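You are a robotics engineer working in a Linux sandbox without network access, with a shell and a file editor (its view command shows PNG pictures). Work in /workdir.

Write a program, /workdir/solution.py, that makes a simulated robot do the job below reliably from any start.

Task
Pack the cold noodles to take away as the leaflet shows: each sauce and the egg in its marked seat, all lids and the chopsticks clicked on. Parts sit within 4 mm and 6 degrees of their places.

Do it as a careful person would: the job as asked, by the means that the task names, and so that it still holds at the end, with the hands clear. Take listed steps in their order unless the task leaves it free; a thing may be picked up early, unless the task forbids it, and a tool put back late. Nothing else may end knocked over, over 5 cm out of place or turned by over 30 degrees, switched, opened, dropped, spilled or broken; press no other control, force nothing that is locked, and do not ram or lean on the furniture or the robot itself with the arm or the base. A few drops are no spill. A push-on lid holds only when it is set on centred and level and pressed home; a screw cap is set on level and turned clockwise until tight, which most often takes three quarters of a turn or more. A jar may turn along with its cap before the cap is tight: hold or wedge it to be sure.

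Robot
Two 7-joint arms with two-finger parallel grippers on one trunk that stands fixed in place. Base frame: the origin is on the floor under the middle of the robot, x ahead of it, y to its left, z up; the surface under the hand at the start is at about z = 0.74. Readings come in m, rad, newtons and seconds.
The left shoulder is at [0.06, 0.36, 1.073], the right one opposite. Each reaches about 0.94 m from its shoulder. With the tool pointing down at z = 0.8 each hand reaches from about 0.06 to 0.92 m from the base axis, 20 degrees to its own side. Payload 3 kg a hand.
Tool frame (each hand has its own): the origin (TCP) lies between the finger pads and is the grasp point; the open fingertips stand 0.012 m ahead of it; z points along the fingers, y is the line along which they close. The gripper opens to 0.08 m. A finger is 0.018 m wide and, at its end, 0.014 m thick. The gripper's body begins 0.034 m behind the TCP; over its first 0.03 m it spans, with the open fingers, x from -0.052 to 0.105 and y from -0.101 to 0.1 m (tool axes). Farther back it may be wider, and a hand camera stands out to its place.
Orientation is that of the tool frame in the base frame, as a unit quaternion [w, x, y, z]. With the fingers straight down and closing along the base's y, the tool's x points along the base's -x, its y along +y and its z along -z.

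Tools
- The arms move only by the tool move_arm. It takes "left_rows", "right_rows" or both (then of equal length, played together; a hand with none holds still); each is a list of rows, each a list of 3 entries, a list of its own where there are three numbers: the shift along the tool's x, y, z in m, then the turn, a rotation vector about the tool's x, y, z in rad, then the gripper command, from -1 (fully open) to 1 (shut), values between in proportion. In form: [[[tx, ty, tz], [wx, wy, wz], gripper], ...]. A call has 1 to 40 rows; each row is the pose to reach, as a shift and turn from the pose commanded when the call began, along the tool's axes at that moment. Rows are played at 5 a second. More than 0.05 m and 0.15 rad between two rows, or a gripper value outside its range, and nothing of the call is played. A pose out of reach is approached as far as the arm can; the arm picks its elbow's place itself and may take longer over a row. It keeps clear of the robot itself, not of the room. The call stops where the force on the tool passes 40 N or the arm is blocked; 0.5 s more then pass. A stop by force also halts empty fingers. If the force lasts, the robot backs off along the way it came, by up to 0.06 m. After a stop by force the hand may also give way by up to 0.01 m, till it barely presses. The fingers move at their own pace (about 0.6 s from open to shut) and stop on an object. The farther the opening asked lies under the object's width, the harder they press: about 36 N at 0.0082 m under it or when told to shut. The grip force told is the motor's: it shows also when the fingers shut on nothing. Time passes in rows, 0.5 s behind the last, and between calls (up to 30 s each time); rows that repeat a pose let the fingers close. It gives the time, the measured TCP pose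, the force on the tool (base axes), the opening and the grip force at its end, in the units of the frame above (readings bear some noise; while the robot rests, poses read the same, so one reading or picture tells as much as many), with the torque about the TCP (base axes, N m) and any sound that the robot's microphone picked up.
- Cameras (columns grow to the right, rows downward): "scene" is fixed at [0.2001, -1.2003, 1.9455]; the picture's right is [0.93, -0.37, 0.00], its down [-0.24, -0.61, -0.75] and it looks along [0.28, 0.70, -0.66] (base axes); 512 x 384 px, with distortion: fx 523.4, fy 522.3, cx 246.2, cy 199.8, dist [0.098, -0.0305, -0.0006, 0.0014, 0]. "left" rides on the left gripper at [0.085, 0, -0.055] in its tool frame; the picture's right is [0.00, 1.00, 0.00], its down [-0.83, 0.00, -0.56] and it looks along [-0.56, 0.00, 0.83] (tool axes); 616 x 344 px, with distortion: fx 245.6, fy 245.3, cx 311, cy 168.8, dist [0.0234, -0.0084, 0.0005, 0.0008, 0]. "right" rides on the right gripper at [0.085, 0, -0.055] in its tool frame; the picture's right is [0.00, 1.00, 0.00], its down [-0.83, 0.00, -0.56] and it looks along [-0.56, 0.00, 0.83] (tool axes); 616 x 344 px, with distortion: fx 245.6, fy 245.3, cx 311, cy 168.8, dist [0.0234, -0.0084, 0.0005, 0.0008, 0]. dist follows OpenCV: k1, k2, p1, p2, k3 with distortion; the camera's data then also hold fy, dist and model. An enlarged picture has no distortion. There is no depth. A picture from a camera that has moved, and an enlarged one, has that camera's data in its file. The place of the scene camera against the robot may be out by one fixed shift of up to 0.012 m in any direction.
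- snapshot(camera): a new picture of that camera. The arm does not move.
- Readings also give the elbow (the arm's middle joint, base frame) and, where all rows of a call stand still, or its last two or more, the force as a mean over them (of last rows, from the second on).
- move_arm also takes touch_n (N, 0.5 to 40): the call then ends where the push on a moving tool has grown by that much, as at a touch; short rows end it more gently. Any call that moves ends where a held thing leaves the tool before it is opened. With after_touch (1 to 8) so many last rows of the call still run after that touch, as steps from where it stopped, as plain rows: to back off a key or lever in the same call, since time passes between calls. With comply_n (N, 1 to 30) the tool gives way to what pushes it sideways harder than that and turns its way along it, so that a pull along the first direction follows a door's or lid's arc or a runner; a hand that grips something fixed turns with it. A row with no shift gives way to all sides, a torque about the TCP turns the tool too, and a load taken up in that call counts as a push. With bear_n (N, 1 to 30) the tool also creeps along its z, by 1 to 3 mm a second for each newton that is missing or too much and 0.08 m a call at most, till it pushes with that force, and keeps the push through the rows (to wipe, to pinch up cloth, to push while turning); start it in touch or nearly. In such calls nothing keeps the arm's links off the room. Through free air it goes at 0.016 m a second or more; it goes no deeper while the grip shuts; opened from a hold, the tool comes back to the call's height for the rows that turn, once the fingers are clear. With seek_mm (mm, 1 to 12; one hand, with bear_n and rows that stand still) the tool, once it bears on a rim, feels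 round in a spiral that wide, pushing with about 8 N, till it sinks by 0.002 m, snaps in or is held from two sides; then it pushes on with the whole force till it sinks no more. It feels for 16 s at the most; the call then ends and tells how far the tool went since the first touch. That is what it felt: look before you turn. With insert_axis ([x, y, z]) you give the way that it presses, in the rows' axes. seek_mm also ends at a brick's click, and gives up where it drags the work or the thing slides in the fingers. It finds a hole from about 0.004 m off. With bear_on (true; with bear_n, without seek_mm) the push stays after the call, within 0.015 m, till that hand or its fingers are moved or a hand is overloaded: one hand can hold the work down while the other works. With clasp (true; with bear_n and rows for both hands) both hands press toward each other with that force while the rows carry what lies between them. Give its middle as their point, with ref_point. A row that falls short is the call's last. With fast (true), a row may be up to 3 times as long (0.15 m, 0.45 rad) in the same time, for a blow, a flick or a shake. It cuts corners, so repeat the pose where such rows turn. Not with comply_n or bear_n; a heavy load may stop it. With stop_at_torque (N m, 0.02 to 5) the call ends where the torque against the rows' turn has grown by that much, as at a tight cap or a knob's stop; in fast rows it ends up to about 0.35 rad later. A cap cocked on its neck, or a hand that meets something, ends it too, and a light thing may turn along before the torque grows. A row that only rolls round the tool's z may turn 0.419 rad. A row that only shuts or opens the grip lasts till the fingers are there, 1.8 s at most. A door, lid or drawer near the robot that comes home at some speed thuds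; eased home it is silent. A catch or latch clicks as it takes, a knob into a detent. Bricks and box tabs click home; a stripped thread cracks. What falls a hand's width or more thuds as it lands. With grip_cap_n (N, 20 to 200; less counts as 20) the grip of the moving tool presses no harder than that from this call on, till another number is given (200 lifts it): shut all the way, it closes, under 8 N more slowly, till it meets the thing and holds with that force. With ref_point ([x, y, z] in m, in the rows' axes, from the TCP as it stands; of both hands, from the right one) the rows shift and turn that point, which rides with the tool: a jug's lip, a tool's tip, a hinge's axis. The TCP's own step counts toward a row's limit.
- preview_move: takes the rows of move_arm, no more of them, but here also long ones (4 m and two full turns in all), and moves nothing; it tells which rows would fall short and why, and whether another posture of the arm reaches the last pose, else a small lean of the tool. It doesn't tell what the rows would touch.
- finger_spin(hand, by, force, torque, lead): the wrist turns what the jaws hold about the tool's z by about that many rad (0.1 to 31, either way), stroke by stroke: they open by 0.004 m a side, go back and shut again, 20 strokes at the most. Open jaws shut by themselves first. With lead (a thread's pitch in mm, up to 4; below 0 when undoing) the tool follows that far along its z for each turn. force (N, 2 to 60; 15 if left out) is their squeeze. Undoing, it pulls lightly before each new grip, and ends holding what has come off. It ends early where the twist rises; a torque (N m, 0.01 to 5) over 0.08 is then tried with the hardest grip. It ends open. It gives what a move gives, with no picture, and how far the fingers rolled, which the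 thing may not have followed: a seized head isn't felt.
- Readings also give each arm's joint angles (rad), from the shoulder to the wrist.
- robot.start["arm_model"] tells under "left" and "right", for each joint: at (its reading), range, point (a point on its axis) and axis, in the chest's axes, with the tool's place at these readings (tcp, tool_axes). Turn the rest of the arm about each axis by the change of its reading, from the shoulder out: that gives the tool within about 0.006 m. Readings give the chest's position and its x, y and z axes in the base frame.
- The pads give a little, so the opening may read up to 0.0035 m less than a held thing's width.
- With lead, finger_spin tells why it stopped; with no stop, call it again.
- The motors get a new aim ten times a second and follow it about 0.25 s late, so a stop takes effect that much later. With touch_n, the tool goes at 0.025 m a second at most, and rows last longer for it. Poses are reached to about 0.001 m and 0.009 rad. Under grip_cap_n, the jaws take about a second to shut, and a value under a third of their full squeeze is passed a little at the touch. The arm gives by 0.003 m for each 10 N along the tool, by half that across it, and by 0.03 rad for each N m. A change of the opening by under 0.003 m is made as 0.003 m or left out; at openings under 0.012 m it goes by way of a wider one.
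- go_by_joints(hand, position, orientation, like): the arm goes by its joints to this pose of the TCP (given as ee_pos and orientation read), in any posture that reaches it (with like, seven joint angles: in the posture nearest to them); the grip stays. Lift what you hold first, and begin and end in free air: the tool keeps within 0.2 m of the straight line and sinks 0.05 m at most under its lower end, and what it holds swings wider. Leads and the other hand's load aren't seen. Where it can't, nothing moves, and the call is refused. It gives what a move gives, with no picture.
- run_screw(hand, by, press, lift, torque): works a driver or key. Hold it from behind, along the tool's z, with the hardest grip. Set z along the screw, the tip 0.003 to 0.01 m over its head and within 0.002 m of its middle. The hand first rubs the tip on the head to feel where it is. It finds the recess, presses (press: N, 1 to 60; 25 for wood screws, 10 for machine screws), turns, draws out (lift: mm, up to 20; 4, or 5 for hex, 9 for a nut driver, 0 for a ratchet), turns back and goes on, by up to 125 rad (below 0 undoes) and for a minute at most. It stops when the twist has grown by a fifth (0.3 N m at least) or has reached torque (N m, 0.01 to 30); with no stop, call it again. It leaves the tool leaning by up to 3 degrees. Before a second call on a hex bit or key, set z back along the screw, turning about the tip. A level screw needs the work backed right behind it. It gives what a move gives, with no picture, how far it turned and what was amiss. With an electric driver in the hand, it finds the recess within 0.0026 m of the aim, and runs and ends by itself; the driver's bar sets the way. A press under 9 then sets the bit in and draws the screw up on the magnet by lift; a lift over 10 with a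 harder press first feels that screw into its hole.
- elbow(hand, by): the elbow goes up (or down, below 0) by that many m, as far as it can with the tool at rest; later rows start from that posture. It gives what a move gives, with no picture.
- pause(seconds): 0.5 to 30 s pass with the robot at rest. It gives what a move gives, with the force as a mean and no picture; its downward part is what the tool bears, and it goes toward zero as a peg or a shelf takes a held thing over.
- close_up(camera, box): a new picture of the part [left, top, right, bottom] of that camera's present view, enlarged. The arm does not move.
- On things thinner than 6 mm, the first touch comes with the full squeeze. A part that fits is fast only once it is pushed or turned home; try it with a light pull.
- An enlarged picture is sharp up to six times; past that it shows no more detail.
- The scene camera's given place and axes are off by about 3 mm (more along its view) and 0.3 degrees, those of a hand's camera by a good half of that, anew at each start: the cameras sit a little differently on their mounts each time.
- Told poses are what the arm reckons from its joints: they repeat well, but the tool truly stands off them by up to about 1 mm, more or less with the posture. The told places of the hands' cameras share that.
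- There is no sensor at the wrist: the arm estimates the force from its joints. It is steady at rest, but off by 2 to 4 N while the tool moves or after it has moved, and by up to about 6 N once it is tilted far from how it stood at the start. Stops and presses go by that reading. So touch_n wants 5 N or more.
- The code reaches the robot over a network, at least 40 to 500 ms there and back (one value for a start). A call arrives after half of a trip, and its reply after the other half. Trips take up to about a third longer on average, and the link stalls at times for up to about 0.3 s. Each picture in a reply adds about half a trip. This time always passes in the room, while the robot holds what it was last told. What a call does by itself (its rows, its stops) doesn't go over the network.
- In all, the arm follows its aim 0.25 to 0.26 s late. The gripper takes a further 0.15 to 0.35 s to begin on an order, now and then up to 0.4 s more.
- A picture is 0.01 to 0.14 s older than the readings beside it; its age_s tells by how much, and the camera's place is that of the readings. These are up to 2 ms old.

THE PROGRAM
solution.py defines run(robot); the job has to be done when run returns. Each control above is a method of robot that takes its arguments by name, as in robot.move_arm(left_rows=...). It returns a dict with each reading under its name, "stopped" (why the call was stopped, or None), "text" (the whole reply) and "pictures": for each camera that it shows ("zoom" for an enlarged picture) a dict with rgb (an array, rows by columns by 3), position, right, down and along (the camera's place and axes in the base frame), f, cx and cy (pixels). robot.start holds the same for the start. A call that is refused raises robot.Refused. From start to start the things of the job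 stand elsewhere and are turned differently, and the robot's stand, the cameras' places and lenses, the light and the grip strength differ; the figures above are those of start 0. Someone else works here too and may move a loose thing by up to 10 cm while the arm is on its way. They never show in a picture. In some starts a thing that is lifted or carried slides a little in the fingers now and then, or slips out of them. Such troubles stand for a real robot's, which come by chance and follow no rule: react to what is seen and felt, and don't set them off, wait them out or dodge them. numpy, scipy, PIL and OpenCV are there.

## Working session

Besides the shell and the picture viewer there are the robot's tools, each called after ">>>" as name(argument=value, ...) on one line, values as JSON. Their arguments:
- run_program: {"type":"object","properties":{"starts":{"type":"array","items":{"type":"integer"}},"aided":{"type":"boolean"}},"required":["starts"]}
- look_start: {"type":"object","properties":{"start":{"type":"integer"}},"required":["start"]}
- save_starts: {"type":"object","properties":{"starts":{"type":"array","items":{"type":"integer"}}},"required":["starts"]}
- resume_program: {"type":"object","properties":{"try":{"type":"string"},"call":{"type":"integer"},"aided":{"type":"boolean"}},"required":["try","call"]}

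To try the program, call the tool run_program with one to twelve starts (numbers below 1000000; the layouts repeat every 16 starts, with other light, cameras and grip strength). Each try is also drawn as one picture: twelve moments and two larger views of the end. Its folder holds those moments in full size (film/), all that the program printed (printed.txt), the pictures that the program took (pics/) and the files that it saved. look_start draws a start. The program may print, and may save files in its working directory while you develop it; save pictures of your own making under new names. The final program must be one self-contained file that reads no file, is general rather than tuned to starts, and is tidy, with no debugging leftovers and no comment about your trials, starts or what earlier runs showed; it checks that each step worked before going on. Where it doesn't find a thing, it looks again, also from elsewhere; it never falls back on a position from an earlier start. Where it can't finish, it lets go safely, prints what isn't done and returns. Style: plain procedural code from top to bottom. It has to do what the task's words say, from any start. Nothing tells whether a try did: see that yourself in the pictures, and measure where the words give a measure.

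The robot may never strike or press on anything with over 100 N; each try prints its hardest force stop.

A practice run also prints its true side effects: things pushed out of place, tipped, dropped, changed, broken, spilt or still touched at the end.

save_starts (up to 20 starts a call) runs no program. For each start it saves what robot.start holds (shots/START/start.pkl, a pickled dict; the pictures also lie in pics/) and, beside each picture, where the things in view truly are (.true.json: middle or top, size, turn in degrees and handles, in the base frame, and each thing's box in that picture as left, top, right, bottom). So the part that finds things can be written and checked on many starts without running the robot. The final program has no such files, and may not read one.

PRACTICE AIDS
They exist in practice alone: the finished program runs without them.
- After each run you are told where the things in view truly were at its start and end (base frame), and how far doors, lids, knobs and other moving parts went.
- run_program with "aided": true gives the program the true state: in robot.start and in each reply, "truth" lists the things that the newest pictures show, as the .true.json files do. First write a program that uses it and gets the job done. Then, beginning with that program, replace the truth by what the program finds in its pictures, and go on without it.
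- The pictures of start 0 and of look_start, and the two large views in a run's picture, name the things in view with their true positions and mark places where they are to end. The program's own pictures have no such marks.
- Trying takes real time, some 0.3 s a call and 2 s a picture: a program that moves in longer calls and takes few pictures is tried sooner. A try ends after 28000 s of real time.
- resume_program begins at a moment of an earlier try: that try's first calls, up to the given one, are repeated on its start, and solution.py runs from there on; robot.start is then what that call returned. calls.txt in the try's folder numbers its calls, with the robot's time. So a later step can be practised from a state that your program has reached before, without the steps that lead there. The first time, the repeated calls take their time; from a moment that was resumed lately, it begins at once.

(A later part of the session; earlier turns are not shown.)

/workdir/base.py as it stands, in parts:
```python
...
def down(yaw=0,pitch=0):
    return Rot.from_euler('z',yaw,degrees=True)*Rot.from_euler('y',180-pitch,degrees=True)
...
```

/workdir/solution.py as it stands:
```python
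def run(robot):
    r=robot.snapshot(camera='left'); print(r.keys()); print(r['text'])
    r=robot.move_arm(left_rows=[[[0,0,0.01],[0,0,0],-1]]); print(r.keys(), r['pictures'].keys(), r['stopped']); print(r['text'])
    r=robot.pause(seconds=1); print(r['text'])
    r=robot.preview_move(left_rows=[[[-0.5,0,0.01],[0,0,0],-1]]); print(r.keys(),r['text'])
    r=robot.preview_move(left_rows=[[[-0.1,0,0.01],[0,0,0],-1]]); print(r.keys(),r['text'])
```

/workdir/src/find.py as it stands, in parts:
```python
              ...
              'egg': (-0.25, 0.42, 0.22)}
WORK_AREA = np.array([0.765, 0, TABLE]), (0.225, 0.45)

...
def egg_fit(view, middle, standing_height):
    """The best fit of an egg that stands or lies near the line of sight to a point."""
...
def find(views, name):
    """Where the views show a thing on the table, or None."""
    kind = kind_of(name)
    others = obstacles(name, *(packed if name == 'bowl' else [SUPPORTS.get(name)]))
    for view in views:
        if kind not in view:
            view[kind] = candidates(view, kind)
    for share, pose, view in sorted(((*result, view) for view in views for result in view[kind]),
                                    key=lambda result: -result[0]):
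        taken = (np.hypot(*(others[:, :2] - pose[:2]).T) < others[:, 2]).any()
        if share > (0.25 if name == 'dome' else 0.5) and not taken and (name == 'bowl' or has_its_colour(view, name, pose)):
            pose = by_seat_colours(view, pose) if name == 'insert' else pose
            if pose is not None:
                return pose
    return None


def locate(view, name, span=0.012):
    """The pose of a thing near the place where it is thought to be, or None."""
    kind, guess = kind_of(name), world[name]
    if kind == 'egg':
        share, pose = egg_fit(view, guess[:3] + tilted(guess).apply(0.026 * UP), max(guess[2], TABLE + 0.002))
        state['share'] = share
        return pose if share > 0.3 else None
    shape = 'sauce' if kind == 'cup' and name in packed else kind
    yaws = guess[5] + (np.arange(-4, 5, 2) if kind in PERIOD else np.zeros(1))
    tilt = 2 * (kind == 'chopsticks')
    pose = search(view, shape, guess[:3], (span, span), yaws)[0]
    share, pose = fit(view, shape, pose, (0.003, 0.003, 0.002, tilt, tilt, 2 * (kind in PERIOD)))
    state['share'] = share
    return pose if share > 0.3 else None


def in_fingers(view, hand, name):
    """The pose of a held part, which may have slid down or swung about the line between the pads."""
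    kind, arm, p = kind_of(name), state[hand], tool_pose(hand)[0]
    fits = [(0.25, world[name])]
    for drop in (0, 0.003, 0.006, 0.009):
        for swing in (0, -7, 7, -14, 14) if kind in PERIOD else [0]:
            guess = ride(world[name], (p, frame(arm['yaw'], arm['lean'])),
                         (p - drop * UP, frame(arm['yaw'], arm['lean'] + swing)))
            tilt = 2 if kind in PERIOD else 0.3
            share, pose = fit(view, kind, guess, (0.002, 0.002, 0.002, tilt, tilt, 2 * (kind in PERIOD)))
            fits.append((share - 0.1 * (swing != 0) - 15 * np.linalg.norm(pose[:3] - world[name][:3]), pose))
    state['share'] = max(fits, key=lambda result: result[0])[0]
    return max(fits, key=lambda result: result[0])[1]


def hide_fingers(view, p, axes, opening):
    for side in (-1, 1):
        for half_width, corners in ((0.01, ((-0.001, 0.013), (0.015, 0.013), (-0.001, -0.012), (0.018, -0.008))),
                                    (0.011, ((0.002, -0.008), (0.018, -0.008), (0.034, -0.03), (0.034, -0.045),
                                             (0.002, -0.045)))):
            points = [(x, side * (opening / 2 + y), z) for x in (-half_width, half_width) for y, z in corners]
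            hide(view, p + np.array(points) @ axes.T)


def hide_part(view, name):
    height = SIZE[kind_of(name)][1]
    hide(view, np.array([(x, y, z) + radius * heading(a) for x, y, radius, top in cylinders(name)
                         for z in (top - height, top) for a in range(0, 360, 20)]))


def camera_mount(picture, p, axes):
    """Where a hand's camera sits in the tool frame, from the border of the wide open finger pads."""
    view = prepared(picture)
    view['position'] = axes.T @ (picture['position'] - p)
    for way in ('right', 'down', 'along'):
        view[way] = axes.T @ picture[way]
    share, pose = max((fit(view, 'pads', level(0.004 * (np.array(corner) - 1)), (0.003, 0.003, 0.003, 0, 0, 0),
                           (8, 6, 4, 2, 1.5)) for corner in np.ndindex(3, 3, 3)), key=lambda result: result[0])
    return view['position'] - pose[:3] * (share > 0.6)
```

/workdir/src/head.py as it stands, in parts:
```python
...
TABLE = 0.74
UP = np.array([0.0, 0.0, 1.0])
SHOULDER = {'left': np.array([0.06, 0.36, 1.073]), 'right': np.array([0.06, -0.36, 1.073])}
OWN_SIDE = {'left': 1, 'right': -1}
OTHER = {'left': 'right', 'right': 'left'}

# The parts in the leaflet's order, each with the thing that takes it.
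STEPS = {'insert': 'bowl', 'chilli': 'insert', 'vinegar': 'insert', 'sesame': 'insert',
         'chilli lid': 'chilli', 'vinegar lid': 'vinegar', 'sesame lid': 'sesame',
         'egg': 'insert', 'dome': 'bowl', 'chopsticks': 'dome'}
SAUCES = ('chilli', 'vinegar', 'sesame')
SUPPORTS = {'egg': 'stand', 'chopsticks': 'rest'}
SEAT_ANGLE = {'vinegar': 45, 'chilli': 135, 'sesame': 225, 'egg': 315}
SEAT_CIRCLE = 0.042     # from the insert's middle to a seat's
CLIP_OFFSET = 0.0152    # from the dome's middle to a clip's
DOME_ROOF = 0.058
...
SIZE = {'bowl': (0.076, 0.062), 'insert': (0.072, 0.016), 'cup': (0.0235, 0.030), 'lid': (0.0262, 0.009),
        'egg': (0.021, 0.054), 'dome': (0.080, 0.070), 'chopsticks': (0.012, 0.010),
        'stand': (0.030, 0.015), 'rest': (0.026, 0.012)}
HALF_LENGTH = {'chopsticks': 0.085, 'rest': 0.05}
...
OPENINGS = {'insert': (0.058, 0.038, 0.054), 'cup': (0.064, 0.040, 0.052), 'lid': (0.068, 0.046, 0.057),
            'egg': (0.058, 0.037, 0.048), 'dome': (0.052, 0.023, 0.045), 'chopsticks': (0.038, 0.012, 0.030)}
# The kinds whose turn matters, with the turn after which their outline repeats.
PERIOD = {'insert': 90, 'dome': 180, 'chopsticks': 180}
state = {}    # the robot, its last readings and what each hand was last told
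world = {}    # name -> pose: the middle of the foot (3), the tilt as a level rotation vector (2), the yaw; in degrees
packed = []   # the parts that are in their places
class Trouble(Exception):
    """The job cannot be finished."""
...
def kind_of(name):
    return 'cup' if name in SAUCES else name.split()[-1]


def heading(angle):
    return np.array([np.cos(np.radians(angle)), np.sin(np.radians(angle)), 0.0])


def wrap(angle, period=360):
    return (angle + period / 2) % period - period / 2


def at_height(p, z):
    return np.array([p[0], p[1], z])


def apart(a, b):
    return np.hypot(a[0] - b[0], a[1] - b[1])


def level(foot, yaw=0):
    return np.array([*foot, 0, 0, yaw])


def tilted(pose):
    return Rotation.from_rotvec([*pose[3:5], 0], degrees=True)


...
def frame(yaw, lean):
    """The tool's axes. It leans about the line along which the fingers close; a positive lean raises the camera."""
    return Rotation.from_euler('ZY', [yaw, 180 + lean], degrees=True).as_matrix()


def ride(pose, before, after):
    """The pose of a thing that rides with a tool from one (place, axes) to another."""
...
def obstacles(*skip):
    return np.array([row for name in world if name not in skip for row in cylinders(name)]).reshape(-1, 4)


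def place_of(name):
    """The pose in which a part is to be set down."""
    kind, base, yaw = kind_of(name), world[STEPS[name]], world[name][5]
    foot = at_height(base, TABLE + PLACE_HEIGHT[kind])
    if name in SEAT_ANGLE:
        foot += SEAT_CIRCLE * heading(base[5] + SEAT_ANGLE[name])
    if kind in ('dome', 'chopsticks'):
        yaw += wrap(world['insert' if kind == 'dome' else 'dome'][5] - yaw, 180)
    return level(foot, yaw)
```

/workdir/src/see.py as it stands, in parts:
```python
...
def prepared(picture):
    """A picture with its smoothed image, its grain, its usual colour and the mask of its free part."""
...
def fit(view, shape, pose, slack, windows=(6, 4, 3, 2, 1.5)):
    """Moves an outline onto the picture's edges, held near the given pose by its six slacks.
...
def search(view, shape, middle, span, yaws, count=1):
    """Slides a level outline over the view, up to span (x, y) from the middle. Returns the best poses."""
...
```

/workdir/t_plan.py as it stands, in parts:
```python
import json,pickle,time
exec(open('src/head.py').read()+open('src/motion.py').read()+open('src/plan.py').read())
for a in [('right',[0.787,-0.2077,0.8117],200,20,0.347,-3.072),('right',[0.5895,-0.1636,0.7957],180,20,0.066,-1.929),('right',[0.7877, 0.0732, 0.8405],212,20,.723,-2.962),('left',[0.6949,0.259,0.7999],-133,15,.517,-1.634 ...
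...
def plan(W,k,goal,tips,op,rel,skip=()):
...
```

```bash
cd /workdir; cat > src/motion.py <<'E'


# ---------------------------------------------------------------- moving the arms

def tool_pose(hand):
    w, x, y, z = state['reading'][hand + '_orientation']
    return np.array(state['reading'][hand + '_ee_pos']), Rotation.from_quat([x, y, z, w]).as_matrix()


def attitude(hand):
    """The tool's yaw and lean. The yaw runs on past half a turn, as the wrist does."""
    axes, joints = tool_pose(hand)[1], state['reading'][hand + '_joint angles']
    rough = OWN_SIDE[hand] * np.degrees(joints[6] - joints[0] - joints[2])
    yaw = rough + wrap(np.degrees(np.arctan2(-axes[0, 1], axes[1, 1])) - rough)
    return np.array([yaw, np.degrees(np.arcsin(axes[2, 0]))])


def reach_left(hand, p, yaw, lean):
    """What the arm has to spare at a pose: stretch (m), wrist roll and wrist bend (degrees)."""
    axes = frame(yaw, lean)
    out = at_height(p - SHOULDER[hand], 0)
    out /= np.linalg.norm(out)
    front = out
    for _ in range(3):
        span = p - 0.207 * axes[:, 2] - 0.088 * front - SHOULDER[hand]
        length = np.linalg.norm(span)
        elbow = np.arccos(min(1.0, (length ** 2 + 0.3928 ** 2 - 0.3266 ** 2) / (2 * length * 0.3928)))
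        pitch = np.arcsin(span[2] / length) - elbow - 0.211
        forearm = np.cos(pitch) * at_height(span, 0) / np.linalg.norm(span[:2]) + np.sin(pitch) * UP
        front = forearm - (forearm @ axes[:, 2]) * axes[:, 2]
        bend = np.degrees(np.arcsin(min(1.0, np.linalg.norm(front))))
        front /= np.linalg.norm(front)
    plain = yaw - np.degrees(np.arctan2(out[1], out[0]))
    extra = wrap(np.degrees(np.arctan2(-front @ axes[:, 1], -front @ axes[:, 0])) - plain)
    roll = OWN_SIDE[hand] * (plain + extra)
    return 0.7194 - length, min(122 - roll, 214 + roll), bend if abs(extra) < 70 else 0.0


def pulled_in(hand, p, yaw, lean, spare=0.005):
    """A point, moved toward the shoulder where the arm would have too little stretch to spare."""
    inward = at_height(SHOULDER[hand] - p, 0)
    return p + max(0.0, spare - reach_left(hand, p, yaw, lean)[0]) * inward / np.linalg.norm(inward)


def play(hand, poses, **options):
    """Sends poses (place, axes) as one call. Returns whether it ran to its end."""
    p, axes = tool_pose(hand)
    grip = float(np.clip(1 - state['opening'][hand] / 0.04, -1, 1))
    rows = [[(axes.T @ (q - p)).tolist(), Rotation.from_matrix(axes.T @ turn).as_rotvec().tolist(), grip]
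            for q, turn in poses]
    reply = state['reading'] = state['robot'].move_arm(**{hand + '_rows': rows}, **options)
    state['snapped'] |= 'heard: snap' in reply['text']
    if state['held']:
        world[state['held']] = ride(world[state['held']], (p, axes), tool_pose(hand))
    return not reply['stopped']


def move(hand, p, yaw, lean, speed=0.18, detour=False, **options):
    """A straight, eased move; with detour it bends to stay in reach. Returns whether the tool got there."""
    start, was = tool_pose(hand)[0], attitude(hand)
    turn = [yaw, lean] - was
    count = int(np.ceil(max(np.linalg.norm(p - start) / speed * 5, np.linalg.norm(turn) / 5.6))) + 1
    ramp = np.minimum(np.minimum(np.arange(count) + 1, count - np.arange(count)), 2)
    poses = []
    for t in np.cumsum(ramp) / ramp.sum():
        q, angles = start + t * (p - start), was + t * turn
        if detour:
            q = pulled_in(hand, q, *angles, min(0.015, 0.2 * t, 0.2 * (1 - t)))
        poses.append((q, frame(*angles)))
    played = all(play(hand, poses[first:first + 25], **options) for first in range(0, count, 25))
    return played and np.linalg.norm(tool_pose(hand)[0] - p) < 0.01


def shift(hand, rise, speed=0.06, **options):
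    """Straight up or down from the pose last commanded."""
    p, axes = tool_pose(hand)
    count = int(np.ceil(abs(rise) / speed * 5))
    return play(hand, [(p + rise * (k + 1) / count * UP, axes) for k in range(count)], **options)


def travel(hand, p, yaw, lean, height=0.95, speed=0.18):
    """Up to a height that is clear of things, across, and down to a pose. Returns whether the tool got there."""
    here = tool_pose(hand)[0]
    stops = [(at_height(here, height), *attitude(hand))] if here[2] < height - 0.003 else []
    stops.append((at_height(p, max(height, p[2])), yaw, lean))
    across = all(move(hand, pulled_in(hand, *stop), *stop[1:], speed, detour=True) for stop in stops)
    return across and (p[2] >= height or move(hand, p, yaw, lean, speed))


def set_fingers(hand, opening):
    state['opening'][hand] = opening
    if not play(hand, [tool_pose(hand)] * 4):
        play(hand, [tool_pose(hand)] * 4)


def holds(hand):
    reading = state['reading']
    return reading[hand + '_finger_force'] > 3 and reading[hand + '_grip_width'] > state['opening'][hand] + 0.001


def park(hand):
    side = OWN_SIDE[hand]
    spot = np.array([0.5, 0.47 * side, 1.02])
    if np.linalg.norm(tool_pose(hand)[0] - spot) > 0.02:
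        travel(hand, spot, side * np.clip(side * attitude(hand)[0], -185, 120), 0)


def use(hand, opening):
    """Gives a hand the room to work, and the opening that it takes on its next move."""
    park(OTHER[hand])
    state['hand'], state['opening'][hand] = hand, opening
E
cat > src/plan.py <<'E'


# ---------------------------------------------------------------- choosing a grasp

def hand_points(opening):
    """Points on the outside of the hand, in the tool frame."""
    points = [(x, side * (opening / 2 + y), z) for side in (-1, 1) for x in (-0.0085, 0, 0.0085)
              for y, z in ((0, 0.012), (0.014, 0.012), (0, 0), (0.014, 0), (0.016, -0.008), (0.021, -0.015),
                           (0.026, -0.022))]
    points += [(side * x, y, z) for side in (-1, 1) for y in np.linspace(-0.102, 0.102, 13)
               for x, z in ((0.02, -0.034), (0.025, -0.045), (0.028, -0.1))]
    points += [(x, y, z) for y in (-0.014, 0.014)
               for x, z in ((-0.054, -0.04), (-0.054, -0.08), (0.097, -0.046), (0.074, -0.059), (0.113, -0.068))]
    points += [(*(0.055 * heading(a)[:2]), -0.105) for a in range(0, 360, 45)]
    return np.array(points)


def pose_cost(hand, p, yaw, lean, points, things):
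    """Grows as the arm nears its limits or the hand nears other things; infinite where the pose won't do."""
    if not -270 < OWN_SIDE[hand] * yaw < 150:
        return np.inf
    stretch, roll, bend = reach_left(hand, p, yaw, lean)
    if stretch < 0.002 or roll < 4 or bend < 12:
        return np.inf
    q = p + points @ frame(yaw, lean).T
    beside = np.hypot(q[:, None, 0] - things[:, 0], q[:, None, 1] - things[:, 1]) - things[:, 2]
    gaps = np.append(np.maximum(beside, q[:, None, 2] - things[:, 3]).min(axis=0),
                     q[points[:, 2] < -0.03, 2].min() - TABLE)
    if gaps.min() < 0.001:
        return np.inf
    near = np.maximum(0, 1 - np.array([stretch / 0.025, roll / 25, bend / 25]))
    return ((near ** 2).sum() + 2 * (np.maximum(0, 1 - gaps / 0.012) ** 2).sum()
            + 0.05 * np.maximum(0, 1 - gaps / 0.03).sum() + 0.0005 * abs(OWN_SIDE[hand] * yaw + 140))


def tip_drop(lean):
    """How far the fingers' lowest edge lies under the TCP."""
    return 0.012 * np.cos(np.radians(lean)) + 0.007 * abs(np.sin(np.radians(lean)))


def grips(name):
    """The ways to hold a part: the hand's yaw against it (None for any), how far off its middle, and the leans
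    at which it is taken up and set down. An egg that lies is stood up by the change of lean."""
    kind, leans = kind_of(name), range(5, 50, 5)
    if kind == 'egg' and np.hypot(*world[name][3:5]) > 45:
        return [(turn, 0, *pair[::way]) for turn, way in ((0, 1), (180, -1))
                for pair in ((45, -30), (45, -20), (35, -30), (35, -20))]
    turns, offsets = {'insert': ((45, 135, 225, 315), [0.0025]), 'dome': ((90, 270), [CLIP_OFFSET]),
                      'chopsticks': ((0, 180), (0.032, 0.055, 0.08))}.get(kind, ([None], [0]))
    return [(turn, offset, lean, lean) for turn in turns for offset in offsets for lean in leans]


def grip_point(kind, pose, yaw, lean, offset):
    """Where the TCP is when it holds a part."""
    if kind == 'egg':
        return pose[:3] + tilted(pose).apply(0.023 * UP) - 0.005 * frame(yaw, lean)[:, 2]
    tips = {'insert': 0.0065, 'cup': 0.015, 'lid': 0.002, 'dome': DOME_ROOF + 0.002, 'chopsticks': 0.0015}[kind]
    return pose[:3] + tilted(pose).apply(offset * heading(yaw) + tips * UP) + tip_drop(lean) * UP


def in_the_way(name, pose):
    """What the hand has to miss at a part; not the things that the part rests in."""
    return obstacles(name, *(('bowl', 'insert', STEPS[name]) if in_bowl(pose) else [SUPPORTS.get(name)]))


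def best_yaw(hand, name, pose, turn, offset, lean, opening):
    """(cost, yaw) of the best way to hold a part at a pose."""
    yaws = np.arange(-270, 270, 4) if turn is None else pose[5] + turn + np.array([-720, -360, 0, 360])
    kind, points, things = kind_of(name), hand_points(opening), in_the_way(name, pose)
    return min((pose_cost(hand, grip_point(kind, pose, yaw, lean, offset), yaw, lean, points, things), yaw)
               for yaw in yaws)


def choose_grasp(name):
    """The best hand, with the yaws and leans that both take a part up and set it in its place."""
    kind, options = kind_of(name), []
    wide, _, loose = OPENINGS[kind]
    wide = loose + 0.003 if in_bowl(world[name]) else wide
    for hand in SHOULDER:
        for turn, offset, take_lean, put_lean in grips(name):
            cost, put_yaw = best_yaw(hand, name, place_of(name), turn if kind in PERIOD else None, offset, put_lean, loose)
            if cost < np.inf:
                more, take_yaw = best_yaw(hand, name, world[name], turn, offset, take_lean, wide)
                options.append({'cost': cost + more + ((put_lean - 20) / 35) ** 2 + 15 * offset, 'hand': hand,
                                'take': (take_yaw, take_lean), 'put': (put_yaw, put_lean), 'offset': offset, 'wide': wide})
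    best = min(options, key=lambda option: option['cost'], default={'cost': np.inf})
    return best if best['cost'] < np.inf else None


def press_point(name, yaw, lean):
    """Where the TCP is when the fingers' lowest edge touches the top of a part, over its middle."""
    slope = np.radians(lean)
    return (world[name][:3] + (PRESSES[kind_of(name)][0] + tip_drop(lean)) * UP
            + (0.012 * np.sin(slope) - 0.007 * np.cos(slope)) * (lean > 0) * heading(yaw))


def choose_press(name):
    """The best hand, yaw and lean to press straight down on a part with the fingertips."""
    kind = kind_of(name)
    yaws = world[name][5] + 90 + np.arange(-720, 721, 180) if kind in PERIOD else np.arange(-270, 270, 10)
    things, points = obstacles(name, STEPS[name], 'dome' if kind == 'chopsticks' else None), hand_points(PRESSES[kind][1])
    cost, *best = min((pose_cost(hand, press_point(name, yaw, lean) - 0.008 * UP, yaw, lean, points, things)
                       + (lean / 40) ** 2 + 0.3 * (hand != state['hand']) + 0.002 * abs(yaw - attitude(hand)[0]),
                       hand, yaw, lean) for hand in SHOULDER for lean in range(0, 45, 5) for yaw in yaws)
    if cost == np.inf:
        raise Trouble(f'no hand can press on the {name}')
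    return best
E
cat > src/job.py <<'E'


# ---------------------------------------------------------------- the job

def look(hand):
    """A view from a hand's camera, with the fingers hidden."""
    view = prepared(state['robot'].snapshot(camera=hand)['pictures'][hand])
    p, axes = tool_pose(hand)
    view['position'] = view['position'] + axes @ state['camera error'][hand]
    hide_fingers(view, p, axes, state['reading'][hand + '_grip_width'])
    return view


def go_to_viewpoint(hand, viewpoint, opening):
    x, y, z, lean = viewpoint
    use(hand, opening)
    return travel(hand, np.array([x, y * OWN_SIDE[hand], z]), 0, lean)


def calibrate(hand):
    """Measures how a camera sits on its hand, in front of another background if need be."""
    set_fingers(hand, 0.08)
    for viewpoint in VIEWPOINTS:
        error = camera_error(state['robot'].snapshot(camera=hand)['pictures'][hand], *tool_pose(hand))
        if error is not None:
            state['camera error'][hand] = error
            return
        go_to_viewpoint(hand, viewpoint, 0.08)
    raise Trouble(f'the {hand} camera does not show the fingers')


def survey(*wanted):
    """Looks for everything that is still loose on the table, from one viewpoint after another."""
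    loose = [name for name in SEARCH_ORDER if name not in packed and (name != 'bowl' or name in wanted)]
    before, views = dict(world), []
    for hand, viewpoint in [(hand, viewpoint) for hand in (state['hand'], OTHER[state['hand']]) for viewpoint in VIEWPOINTS]:
        go_to_viewpoint(hand, viewpoint, 0)
        views.append(look(hand))
        for name in loose:
            world.pop(name, None)
        for name in loose:
            pose = find(views, name)
            if pose is not None:
                world[name] = pose
        if all(name in world for name in loose):
            break
    missing = [name for name in loose if name not in world]
    if any(name in wanted for name in missing):
        raise Trouble('not found: ' + ', '.join(missing))
    world.update({name: before[name] for name in missing})
    for name, support in SUPPORTS.items():
        world.setdefault(support, level(at_height(world[name], TABLE), world[name][5]))
    for name in packed:
        world[name] = world[name] + level(at_height(world['bowl'] - before['bowl'], 0))


def sight(view, base):
    """Measures the bowl or a part in it, and moves all that is packed along. Returns whether it showed."""
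    pose = locate(view, base)
    if pose is None:
        return False
    change = level(at_height(pose - world[base], 0))
    for name in ['bowl', *packed]:
        world[name] = world[name] + change
    world[base][5] = pose[5]
    return True


def pick_up(name, grasp):
    """Comes down on a part that two looks show at rest, and grips it. Returns whether it is held."""
    kind, hand, (yaw, lean) = kind_of(name), grasp['hand'], grasp['take']
    use(hand, grasp['wide'])
    if not travel(hand, grip_point(kind, world[name], yaw, lean, grasp['offset']) + 0.05 * UP, yaw, lean):
        return False
    for rise, allowed in ((0.035, 0.015), (0, 0.003)):
        pose = locate(look(hand), name)
        if pose is None or apart(pose, world[name]) > allowed:
            return False
        yaw += wrap(pose[5] - world[name][5], 180)
        world[name] = pose
        p = grip_point(kind, pose, yaw, lean, grasp['offset'])
        if not move(hand, p + rise * UP, yaw, lean, 0.05, touch_n=9):
            return False
    set_fingers(hand, OPENINGS[kind][1])
    if not holds(hand):
        set_fingers(hand, grasp['wide'])
        return False
    state['held'], state['taken at'] = name, (p, yaw, lean)
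    return True


def let_go(hand):
    name, state['held'] = state['held'], None
    set_fingers(hand, OPENINGS[kind_of(name)][2])
    shift(hand, 0.045)


def put_back():
    """Returns a part that is still in the fingers to where it was taken from."""
    hand = state['hand']
    if state['held'] and holds(hand):
        p, yaw, lean = state['taken at']
        if travel(hand, p + 0.02 * UP, yaw, lean, speed=0.12):
            move(hand, p, yaw, lean, 0.02, touch_n=7)
            let_go(hand)
    if not holds(hand):
        state['held'] = None


def setting_pose(hand, name):
    """The tool's place, yaw and lean that bring the held part level into its place."""
    held, goal, (p, axes), (yaw, lean) = world[name], place_of(name), tool_pose(hand), attitude(hand)
    lean = np.clip(lean - held[3:5] @ heading(yaw + 90)[:2], -30, 48)
    yaw += wrap(goal[5] - held[5], 180)
    held = ride(held, (p, axes), (p, frame(yaw, lean)))
    core = 0.4 * SIZE[kind_of(name)][1] * UP
    return p + goal[:3] + core - held[:3] - tilted(held).apply(core), yaw, lean


def set_down(name, grasp):
    """Carries the held part to the bowl, measures both and sets it in. Returns whether it was let go there."""
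    kind, hand = kind_of(name), grasp['hand']
    over_place = grip_point(kind, place_of(name), *grasp['put'], grasp['offset'])
    hang = over_place[2] - place_of(name)[2] + 0.2 * HALF_LENGTH.get(kind, 0)
    height = obstacles(name)[:, 3].max() + 0.015 + hang
    for more in (0, 0.02, -0.02):
        aside = (STEP_ASIDE[kind] + more) * heading(grasp['put'][0])
        if not travel(hand, at_height(over_place + aside, height), *grasp['put'], height, 0.12) or not holds(hand):
            return False
        view = look(hand)
        world[name] = in_fingers(view, hand, name)
        for part in [name] * (kind != 'dome') + [part for part in packed[1:] if STEPS[name] == 'insert']:
            hide_part(view, part)
        if not sight(view, STEPS[name]):
            continue
        p, yaw, lean = setting_pose(hand, name)
        if not (move(hand, at_height(p, height), yaw, lean, 0.1) and move(hand, p + 0.018 * UP, yaw, lean, 0.06)):
            return False
        state['snapped'] = False
        move(hand, p - 0.001 * UP, yaw, lean, 0.02, touch_n=7)
        if tool_pose(hand)[0][2] < p[2] + 0.009 or state['snapped'] or not holds(hand):
            let_go(hand)
            world[name] = place_of(name)
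            return True
    return False


def sits_in_place(hand, name):
    """Whether a look shows a part in its place."""
    view = look(hand)
    if STEPS[name] == 'bowl':
        sight(view, 'bowl')
    goal, pose = place_of(name), locate(view, name, 0.02)
    if pose is None:
        return False
    world[name] = pose
    near = apart(pose, goal) < (0.0045 if kind_of(name) == 'lid' else 0.003) and abs(pose[2] - goal[2]) < 0.006
    return near and abs(wrap(pose[5] - goal[5], 180)) < 5


def press_home(name):
    """Presses on a part that lies in its place, harder until it snaps. Returns whether it did."""
    hand, yaw, lean = choose_press(name)
    use(hand, 0.06)
    if not travel(hand, press_point(name, yaw, lean) + 0.05 * UP, yaw, lean, obstacles()[:, 3].max() + 0.04):
        return False
    if not (sits_in_place(hand, name) or state['snapped']):
        return False
    set_fingers(hand, PRESSES[kind_of(name)][1])
    move(hand, press_point(name, yaw, lean) + 0.002 * UP, yaw, lean, 0.04, touch_n=9)
    unloaded = state['reading'][hand + '_contact_force'][2]
    for _ in range(9):
        pressing = shift(hand, -0.004, 0.015)
        push = state['reading'][hand + '_contact_force'][2] - unloaded
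        if not pressing or push > (15 if state['snapped'] else 28):
            break
    shift(hand, 0.06)
    if state['snapped'] and kind_of(name) in PERIOD:
        set_fingers(hand, 0.06)
        sits_in_place(hand, name)
    return state['snapped']


def pack(name):
    for _ in range(8):
        grasp = choose_grasp(name)
        if grasp and pick_up(name, grasp) and set_down(name, grasp):
            if press_home(name) if kind_of(name) in PRESSES else sits_in_place(grasp['hand'], name):
                packed.append(name)
                return
        elif state['held'] and holds(state['hand']):
            put_back()
            survey('bowl', name)
        else:
            state['held'] = None
            survey(name)
    raise Trouble(f'the {name} would not go into its place')


def run(robot):
    world.clear()
    packed.clear()
    state.update({'robot': robot, 'reading': robot.start, 'hand': 'right', 'held': None, 'snapped': False,
                  'opening': {}, 'camera error': {}})
    try:
        for hand in SHOULDER:
            state['opening'][hand] = robot.start[hand + '_grip_width']
        for hand in SHOULDER:
            calibrate(hand)
        survey(*SEARCH_ORDER)
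        for name in STEPS:
            pack(name)
        print('The noodles are packed.')
    except (Trouble, robot.Refused) as trouble:
        print(f'Stopped, {trouble}. Not done:', ', '.join(name for name in STEPS if name not in packed))
        put_back()
    for hand in (state['hand'], OTHER[state['hand']]):
        park(hand)
E
python - <<'E'
s=open('src/head.py').read()
s=s.replace("'egg': 'insert', 'dome': 'bowl', 'chopsticks': 'dome'}","'egg': 'insert', 'dome': 'bowl', 'chopsticks': 'bowl'}")
s=s.replace("# The parts in the leaflet's order, each with the thing that takes it.","# The parts in the leaflet's order, each with the thing by which its place is measured.")
s=s.replace("""# The kinds whose turn""","""# How far a held part is kept to the side while the camera looks past it at its place.
STEP_ASIDE = {'insert': 0.08, 'cup': 0.055, 'lid': 0.055, 'egg': 0.055, 'dome': 0, 'chopsticks': 0}
# The kinds that snap on: how high over their foot they are pressed, and with what opening.
PRESSES = {'lid': (0.009, 0), 'dome': (DOME_ROOF, 0.045), 'chopsticks': (0.010, 0.04)}
# The kinds whose turn""")
s=s.replace("""def place_of(name):""","""def in_bowl(pose):
    return pose[2] > TABLE + 0.035


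def place_of(name):""")
open('src/head.py','w').write(s)
s=open('src/find.py').read()
s=s.replace("""WORK_AREA = np""","""# Large things come first, so that no piece of one is taken for a small thing.
SEARCH_ORDER = ('bowl', 'insert', 'dome', 'chopsticks', 'egg', *SAUCES, *(sauce + ' lid' for sauce in SAUCES))
# Where the left hand goes to look over the table, and its lean; mirrored for the right hand.
VIEWPOINTS = ((0.61, 0.04, 1.08, -3), (0.70, 0.2, 1.05, 0), (0.58, 0.2, 1.0, 0))
WORK_AREA = np""")
s=s.replace("share > (0.25 if name == 'dome' else 0.5)","share > (0.25 if name in ('dome', 'egg') else 0.5)")
old=s[s.index("def locate("):s.index("def hide_fingers(")]
new='''def locate(view, name, span=0.012):
    """The pose of a thing near the place where it is thought to be, or None."""
    kind, guess = kind_of(name), world[name]
    if kind == 'egg':
        share, pose = egg_fit(view, guess[:3] + tilted(guess).apply(0.026 * UP), max(guess[2], TABLE + 0.002))
        return pose if share > 0.4 else None
    shape = 'sauce' if kind == 'cup' and in_bowl(guess) else kind
    turn = 0 if kind not in PERIOD else 0.5 if name in packed else 2
    yaws = guess[5] + (np.arange(-8, 9, 2) if turn == 2 else np.zeros(1))
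    tilt = 2 * (kind == 'chopsticks')
    share, pose = fit(view, shape, search(view, shape, guess[:3], (span, span), yaws)[0],
                      (0.003, 0.003, 0.002, tilt, tilt, turn))
    if pose[2] < TABLE + 0.002:
        pose[2] = TABLE
    return pose if share > (0.6 if name == 'insert' and name not in packed else 0.2) else None


def in_fingers(view, hand, name):
    """The pose of a held part, which may have slid down or swung about the line between the pads."""
    kind, p, (yaw, lean) = kind_of(name), tool_pose(hand)[0], attitude(hand)
    tilt, turn = (2, 2) if kind in PERIOD else (0.3, 0)
    fits = [(0.25, world[name])]
    for drop in (0, 0.003, 0.006, 0.009):
        for swing in (0, -7, 7, -14, 14) if kind in PERIOD else [0]:
            guess = ride(world[name], (p, frame(yaw, lean)), (p - drop * UP, frame(yaw, lean + swing)))
            share, pose = fit(view, kind, guess, (0.002, 0.002, 0.002, tilt, tilt, turn))
            fits.append((share - 0.1 * (swing != 0) - 15 * np.linalg.norm(pose[:3] - world[name][:3]), pose))
    return max(fits, key=lambda result: result[0])[1]


'''
s=s.replace(old,new)
s=s.replace("def camera_mount(picture, p, axes):\n    \"\"\"Where a hand's camera sits in the tool frame, from the border of the wide open finger pads.\"\"\"","def camera_error(picture, p, axes):\n    \"\"\"How far a hand's camera sits from its told place, in tool axes, by the border of the wide open pads; or None.\"\"\"")
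s=s.replace("    return view['position'] - pose[:3] * (share > 0.6)","    return -pose[:3] if share > 0.6 else None")
open('src/find.py','w').write(s)
E
cat > dev.py <<'E'


# ================================================================ development harness
import sys, pickle, traceback, time as _time
NAMES={'takeaway bowl':'bowl','sauce insert':'insert','chilli oil cup':'chilli','vinegar cup':'vinegar','sesame paste cup':'sesame','tea egg':'egg','dome lid':'dome','chopstick pack':'chopsticks','cup lid':'lid','egg stand':'stand','chopstick rest':'rest'}
np.set_printoptions(suppress=True,precision=4,linewidth=200)
D={'calls':0,'truth':[],'n':0,'notes':[]}
def tfoot(t): return np.array(t['centre'])-UP*t['size'][2]/2
def note(s): D['notes'].append(s); print('NOTE',s)
class Spy:
    def __init__(s,r): s.r=r; s.start=r.start; s.Refused=r.Refused
    def __getattr__(s,n):
        f=getattr(s.r,n)
        def g(**k):
            r=f(**k); D['calls']+=1
            if n=='snapshot': D['truth']=r.get('truth',[]); D['pic']=r['pictures'][k['camera']]
            for l in r['text'].split('\n'):
                if 'heard' in l or 'out of reach' in l or 'stopped' in l or 'left the' in l: print('   >> call',D['calls'],r.get('time'),l[:200])
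                if 'out of reach' in l: note('reach@%d'%D['calls'])
                if 'heard' in l and 'snap' not in l: note(l[:30]+'@%d'%D['calls'])
            return r
        return g
def terr(name,pose):
    T=[t for t in D['truth'] if NAMES.get(t['name'])==name.split()[-1]]
    if pose is None or not T: return [(t['centre'],t['tilt']) for t in T]
    t=min(T,key=lambda t:np.linalg.norm(tfoot(t)-pose[:3]))
    return 'err %s dyaw %.1f tilt %.0f/%d'%(((pose[:3]-tfoot(t))*1000).round(1),wrap(pose[5]-t['yaw'],180) if name in PERIOD else 0,np.hypot(*pose[3:5]),t['tilt'])
def wrapf(n,after,before=None):
    f=globals()[n]
    def g(*a,**k):
        if before: before(*a,**k)
        r=f(*a,**k); after(r,*a,**k); return r
    globals()[n]=g
def _look(v,hand):
    D['n']+=1; tag=sys._getframe(2).f_code.co_name
    print(' look',D['n'],tag,hand,'call',D['calls'],'t',state['reading']['time'])
    pickle.dump(dict(pic=D['pic'],truth=D['truth'],hand=hand,tool=tool_pose(hand),att=attitude(hand),width=state['reading'][hand+'_grip_width'],position=v['position'],world={k:p.copy() for k,p in world.items()},packed=list(packed),held=state['held'],tag=tag,name=D.get('name')),open('%03d_%s.pk'%(D['n'],tag),'wb'))
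wrapf('look',_look)
wrapf('locate',lambda r,v,n,*a:print('  locate',n,None if r is None else r.round(4),terr(n,r)))
wrapf('in_fingers',lambda r,v,h,n:print('  in_fingers',n,'change',((r-world[n])*[1e3,1e3,1e3,1,1,1]).round(1),terr(n,r),'w',state['reading'][h+'_grip_width'],state['reading'][h+'_finger_force']))
def _pack(n):
    D['name']=n; print('=== PACK',n,'call',D['calls'])
    pickle.dump(dict(world=world,packed=packed,state={k:v for k,v in state.items() if k not in('robot','reading')}),open('state_%03d.pk'%D['calls'],'wb'))
wrapf('pack',lambda r,n:None,_pack)
def _survey(r,*w):
    for n in SEARCH_ORDER:
        if n not in packed: print('  survey',n,world[n].round(3),terr(n,world[n]))
wrapf('survey',_survey,lambda *w:note('survey(%s)@%d'%(w[-1],D['calls'])) if len(w)<5 else None)
wrapf('choose_grasp',lambda r,n:print(' grasp',n,r and {k:(v if k=='hand' else np.round(v,2).tolist()) for k,v in r.items()}) or (r or note('nograsp '+n)))
wrapf('choose_press',lambda r,n:print(' press',n,r))
for _n in ('pick_up','set_down','press_home'): wrapf(_n,lambda r,n,*a,_n=_n:print(' ',_n,n,bool(r),'call',D['calls']) or (r or note('%s(%s)@%d'%(_n,n,D['calls']))))
wrapf('sits_in_place',lambda r,h,n:print('  sits',n,bool(r),((world[n]-place_of(n))*[1e3,1e3,1e3,1,1,1]).round(1)) or (r or note('sits(%s)@%d'%(n,D['calls']))))
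def _move(r,h,p,yaw,lean,*a,**k):
    e=attitude(h)-[yaw,lean]
    if not r or 'touch_n' in k or np.abs(e).max()>2: print('   move',bool(r),'call',D['calls'],'off',((tool_pose(h)[0]-p)*1000).round(1),e.round(1),'F',state['reading'][h+'_contact_force'])
wrapf('move',_move)
wrapf('shift',lambda r,h,d,*a,**k:print('   push',tool_pose(h)[0],state['reading'][h+'_contact_force'],state['snapped']) if d<0 else None)
wrapf('set_fingers',lambda r,h,o:print('   fingers %.4f'%o,state['reading'][h+'_grip_width'],state['reading'][h+'_finger_force']))
def score(robot):
    T=[t for c in ('scene','left','right') for t in robot.snapshot(camera=c).get('truth',[])]
    if not T: return 'unaided'
    G={}
    for t in T:
        if t not in G.setdefault(NAMES.get(t['name']),[]): G[NAMES.get(t['name'])].append(t)
    out=[]; c=lambda n:np.array(G[n][0]['centre'])
    def add(n,t,goal,z,yaw=None):
        e=apart(t['centre'],goal)*1000; dz=(t['centre'][2]-z)*1000; dy=0 if yaw is None else wrap(t['yaw']-yaw,180)
        out.append('%s%s%.1f'%('!!' if e>3.6 or abs(dz)>2.5 or t['tilt']>3 or abs(dy)>5 else '',n[:3],e)+(' dz%.0f'%dz if abs(dz)>1.5 else '')+(' t%d'%t['tilt'] if t['tilt']>1 else '')+(' y%.0f'%dy if abs(dy)>1.5 else ''))
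    for n in STEPS:
        try:
            k=kind_of(n)
            if n in SEAT_ANGLE: add(n,G[n][0],c('insert')+SEAT_CIRCLE*heading(G['insert'][0]['yaw']+SEAT_ANGLE[n]),.823 if n=='egg' else .811)
            elif k=='lid': add('lid',min(G['lid'],key=lambda t:apart(t['centre'],c(STEPS[n]))),c(STEPS[n]),.8255)
            else: add(n,G[n][0],c('dome' if k=='chopsticks' else 'bowl'),{'insert':.8,'dome':.832,'chopsticks':.859}[n],{'dome':G['insert'][0]['yaw'],'chopsticks':G['dome'][0]['yaw']}.get(n))
        except (KeyError,IndexError): out.append('?'+n)
    return ' '.join(out)
_run=run
def run(robot):
    out=sys.stdout; sys.stdout=open('log.txt','w',buffering=1); spy=Spy(robot); t0=_time.process_time()
    try: (globals().get('_test') or _run)(spy)
    except Exception: traceback.print_exc(file=sys.stdout); note('CRASH '+traceback.format_exc()[-300:])
    s=score(spy); print(s); sys.stdout.close(); sys.stdout=out
    print('packed %d t=%.0f cpu=%.0f |'%(len(packed),state['reading']['time'],_time.process_time()-t0),s,'|','; '.join(D['notes']))
E
cat > build.sh <<'E'
#!/bin/bash
# usage: build.sh [extra files appended]
cd /workdir; cat src/head.py src/see.py src/find.py src/motion.py src/plan.py src/job.py "$@" > solution.py; python -m pyflakes solution.py 2>/dev/null; python -c "import solution"; wc -l solution.py
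E
chmod +x build.sh; grep -n "share'\]" src/*.py; ./build.sh dev.py
```

```text
990 solution.py
```

>>> run_program(starts=[20,21,22,23], aided=true)

```text
start 20: the program ran to its end; ended at 498 s after 299 calls; force stops 0; side effects: none; picture: runs/024_start20/film.png
truly, at the start (base frame, m): takeaway bowl middle [0.79, 0.034, 0.771], turned -87.0 degrees; sauce insert middle [0.64, 0.261, 0.748], turned -97.0 degrees; chilli oil cup middle [0.686, -0.165, 0.755], turned -103.0 degrees; vinegar cup middle [0.789, -0.262, 0.755], turned -68.0 degrees; sesame paste cup middle [0.731, -0.092, 0.755], turned -81.0 degrees; tea egg middle [0.806, -0.167, 0.771], turned -93.0 degrees; cup lid middle [0.597, -0.082, 0.744], turned -89.0 degrees; cup lid middle [0.606, -0.185, 0.744], turned -86.0 degrees; cup lid middle [0.689, -0.292, 0.744], turned -109.0 degrees; dome lid middle [0.831, 0.317, 0.775], turned -95.0 degrees; chopstick pack middle [0.607, 0.056, 0.757], turned -86.0 degrees; chopstick rest middle [0.608, 0.051, 0.746], turned -86.0 degrees; egg stand middle [0.806, -0.167, 0.747], turned -93.0 degrees
truly, at the end (base frame, m): takeaway bowl middle [0.79, 0.034, 0.771], turned -87.0 degrees; sauce insert middle [0.79, 0.035, 0.8], turned -97.0 degrees; chilli oil cup middle [0.823, 0.061, 0.811], turned -83.0 degrees; vinegar cup middle [0.815, 0.002, 0.811], turned 77.0 degrees; sesame paste cup middle [0.764, 0.067, 0.811], turned -109.0 degrees; tea egg middle [0.755, 0.008, 0.823], turned -8.0 degrees; cup lid middle [0.823, 0.061, 0.824], turned -104.0 degrees; cup lid middle [0.815, 0.002, 0.824], turned 46.0 degrees; cup lid middle [0.764, 0.067, 0.824], turned -4.0 degrees; dome lid middle [0.79, 0.034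, 0.832], turned -96.0 degrees; chopstick pack middle [0.791, 0.038, 0.86], turned -95.0 degrees
packed 9 t=498 cpu=21 | ins1.0 chi0.2 vin0.9 ses1.1 lid0.0 dz-2 lid0.0 dz-2 lid0.0 dz-2 egg2.2 dom0.0 !!cho4.1 | pick_up(sesame lid)@140; survey(sesame lid)@140; sits(egg)@185; sits(dome)@229; sits(chopsticks)@251; press_home(chopsticks)@251; sits(chopsticks)@272; press_home(chopsticks)@272; pick_up(chopsticks)@282; survey(chopsticks)@282; nograsp chopsticks; survey(chopsticks)@285; nograsp chopsticks; survey(chopsticks)@287; nograsp chopsticks; survey(chopsticks)@289; nograsp chopsticks; survey(chopsticks)@291; nograsp chopsticks; survey(chopsticks)@293

start 21: the program ran to its end; ended at 539 s after 306 calls; force stops 0; side effects: none; picture: runs/024_start21/film.png
truly, at the start (base frame, m): takeaway bowl middle [0.742, 0.063, 0.771], turned -112.0 degrees; sauce insert middle [0.644, 0.274, 0.748], turned -93.0 degrees; chilli oil cup middle [0.69, -0.185, 0.755], turned -88.0 degrees; vinegar cup middle [0.738, -0.295, 0.755], turned -102.0 degrees; sesame paste cup middle [0.712, -0.099, 0.755], turned -94.0 degrees; tea egg middle [0.794, -0.091, 0.771], turned -74.0 degrees; cup lid middle [0.575, -0.09, 0.744], turned -94.0 degrees; cup lid middle [0.598, -0.183, 0.744], turned -97.0 degrees; cup lid middle [0.611, -0.272, 0.744], turned -58.0 degrees; dome lid middle [0.831, 0.269, 0.775], turned -91.0 degrees; chopstick pack middle [0.601, 0.055, 0.757], turned -90.0 degrees; chopstick rest middle [0.601, 0.05, 0.746], turned -90.0 degrees; egg stand middle [0.794, -0.091, 0.747], turned -74.0 degrees
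truly, at the end (base frame, m): takeaway bowl middle [0.742, 0.064, 0.771], turned -112.0 degrees; sauce insert middle [0.742, 0.064, 0.8], turned -93.0 degrees; chilli oil cup middle [0.773, 0.092, 0.811], turned -43.0 degrees; vinegar cup middle [0.769, 0.033, 0.811], turned 35.0 degrees; sesame paste cup middle [0.714, 0.096, 0.811], turned -110.0 degrees; tea egg middle [0.709, 0.036, 0.823], turned 9.0 degrees; cup lid middle [0.773, 0.092, 0.824], turned -106.0 degrees; cup lid middle [0.769, 0.033, 0.826], turned -78.0 degrees; cup lid middle [0.714, 0.096, 0.824], turned -6.0 degrees; dome lid middle [0.742, 0.064, 0.831], turned -97.0 degrees; chopstick pack middle [0.741, 0.066, 0.868], turned -96.0 degrees
packed 9 t=538 cpu=20 | ins0.0 chi0.2 vin1.1 ses0.8 lid0.0 dz-2 lid0.0 lid0.0 dz-2 egg1.8 dom0.0 y-4 !!cho2.2 dz9 t9 | sits(egg)@173; sits(dome)@209; press_home(dome)@209; sits(dome)@238; sits(chopsticks)@261; press_home(chopsticks)@261; pick_up(chopsticks)@268; survey(chopsticks)@268; pick_up(chopsticks)@277; survey(chopsticks)@277; pick_up(chopsticks)@283; survey(chopsticks)@283; nograsp chopsticks; survey(chopsticks)@286; nograsp chopsticks; survey(chopsticks)@288; pick_up(chopsticks)@293; survey(chopsticks)@293; pick_up(chopsticks)@299; survey(chopsticks)@299

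start 22: the program ran to its end; ended at 107 s after 41 calls; force stops 0; side effects: togo insert is still touched; picture: runs/024_start22/film.png
truly, at the start (base frame, m): takeaway bowl middle [0.732, 0.04, 0.771], turned -91.0 degrees; sauce insert middle [0.644, 0.275, 0.748], turned -81.0 degrees; chilli oil cup middle [0.719, -0.167, 0.755], turned -114.0 degrees; vinegar cup middle [0.816, -0.282, 0.755], turned -80.0 degrees; sesame paste cup middle [0.73, -0.084, 0.755], turned -100.0 degrees; tea egg middle [0.863, -0.125, 0.771], turned -86.0 degrees; cup lid middle [0.578, -0.083, 0.744], turned -100.0 degrees; cup lid middle [0.587, -0.177, 0.744], turned -78.0 degrees; cup lid middle [0.647, -0.307, 0.744], turned -83.0 degrees; dome lid middle [0.829, 0.271, 0.775], turned -85.0 degrees; chopstick pack middle [0.603, 0.065, 0.757], turned -90.0 degrees; chopstick rest middle [0.603, 0.06, 0.746], turned -90.0 degrees
truly, at the end (base frame, m): takeaway bowl middle [0.732, 0.04, 0.771], turned -91.0 degrees; sauce insert middle [0.508, 0.47, 1.001], turned 45.0 degrees; chilli oil cup middle [0.719, -0.167, 0.755], turned -114.0 degrees; vinegar cup middle [0.816, -0.282, 0.755], turned -80.0 degrees; sesame paste cup middle [0.73, -0.084, 0.755], turned -100.0 degrees; tea egg middle [0.863, -0.125, 0.771], turned -86.0 degrees; cup lid middle [0.578, -0.083, 0.744], turned -100.0 degrees; cup lid middle [0.587, -0.177, 0.744], turned -78.0 degrees; cup lid middle [0.647, -0.307, 0.744], turned -83.0 degrees; dome lid middle [0.829, 0.271, 0.775], turned -85.0 degrees; chopstick pack middle [0.603, 0.065, 0.757], turned -90.0 degrees
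packed 0 t=106 cpu=30 | !!ins484.8 dz201 t20 !!chi685.4 dz-56 !!vin851.6 dz-56 !!ses558.1 dz-56 !!lid132.4 dz-82 !!lid170.8 dz-82 !!lid152.0 dz-82 !!egg672.3 dz-52 !!dom250.5 dz-57 y50 !!cho305.8 dz-102 y-5 | pick_up(insert)@11; survey(insert)@11; set_down(insert)@23; survey(insert)@23

start 23: the program ran to its end; ended at 567 s after 305 calls; force stops 0; side effects: none; picture: runs/024_start23/film.png
truly, at the start (base frame, m): takeaway bowl middle [0.786, 0.043, 0.771], turned -90.0 degrees; sauce insert middle [0.637, 0.284, 0.748], turned -93.0 degrees; chilli oil cup middle [0.774, -0.163, 0.755], turned -59.0 degrees; vinegar cup middle [0.819, -0.299, 0.755], turned -60.0 degrees; sesame paste cup middle [0.719, -0.086, 0.755], turned -95.0 degrees; tea egg middle [0.863, -0.132, 0.771], turned -70.0 degrees; cup lid middle [0.584, -0.088, 0.744], turned -86.0 degrees; cup lid middle [0.575, -0.17, 0.744], turned -93.0 degrees; cup lid middle [0.683, -0.251, 0.744], turned -76.0 degrees; dome lid middle [0.826, 0.248, 0.775], turned -93.0 degrees; chopstick pack middle [0.597, 0.056, 0.757], turned -81.0 degrees; chopstick rest middle [0.598, 0.051, 0.746], turned -81.0 degrees
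truly, at the end (base frame, m): takeaway bowl middle [0.787, 0.044, 0.771], turned -90.0 degrees; sauce insert middle [0.787, 0.042, 0.8], turned -94.0 degrees; chilli oil cup middle [0.819, 0.071, 0.811], turned -7.0 degrees; vinegar cup middle [0.816, 0.011, 0.811], turned 56.0 degrees; sesame paste cup middle [0.76, 0.073, 0.811], turned -132.0 degrees; tea egg middle [0.755, 0.016, 0.823], turned -41.0 degrees; cup lid middle [0.819, 0.071, 0.824], turned -94.0 degrees; cup lid middle [0.816, 0.011, 0.824], turned 152.0 degrees; cup lid middle [0.76, 0.073, 0.824], turned -36.0 degrees; dome lid middle [0.787, 0.044, 0.832], turned -94.0 degrees; chopstick pack middle [0.787, 0.042, 0.86], turned -95.0 degrees
packed 9 t=565 cpu=19 | ins2.0 chi1.5 vin1.6 ses0.9 lid0.0 dz-2 lid0.0 dz-2 lid0.0 dz-2 egg1.6 dom0.0 cho2.0 | sits(egg)@176; sits(dome)@214; press_home(dome)@214; sits(chopsticks)@262; press_home(chopsticks)@262; sits(chopsticks)@280; press_home(chopsticks)@280; pick_up(chopsticks)@288; survey(chopsticks)@288; nograsp chopsticks; survey(chopsticks)@291; nograsp chopsticks; survey(chopsticks)@293; nograsp chopsticks; survey(chopsticks)@295; nograsp chopsticks; survey(chopsticks)@297; nograsp chopsticks; survey(chopsticks)@299
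```

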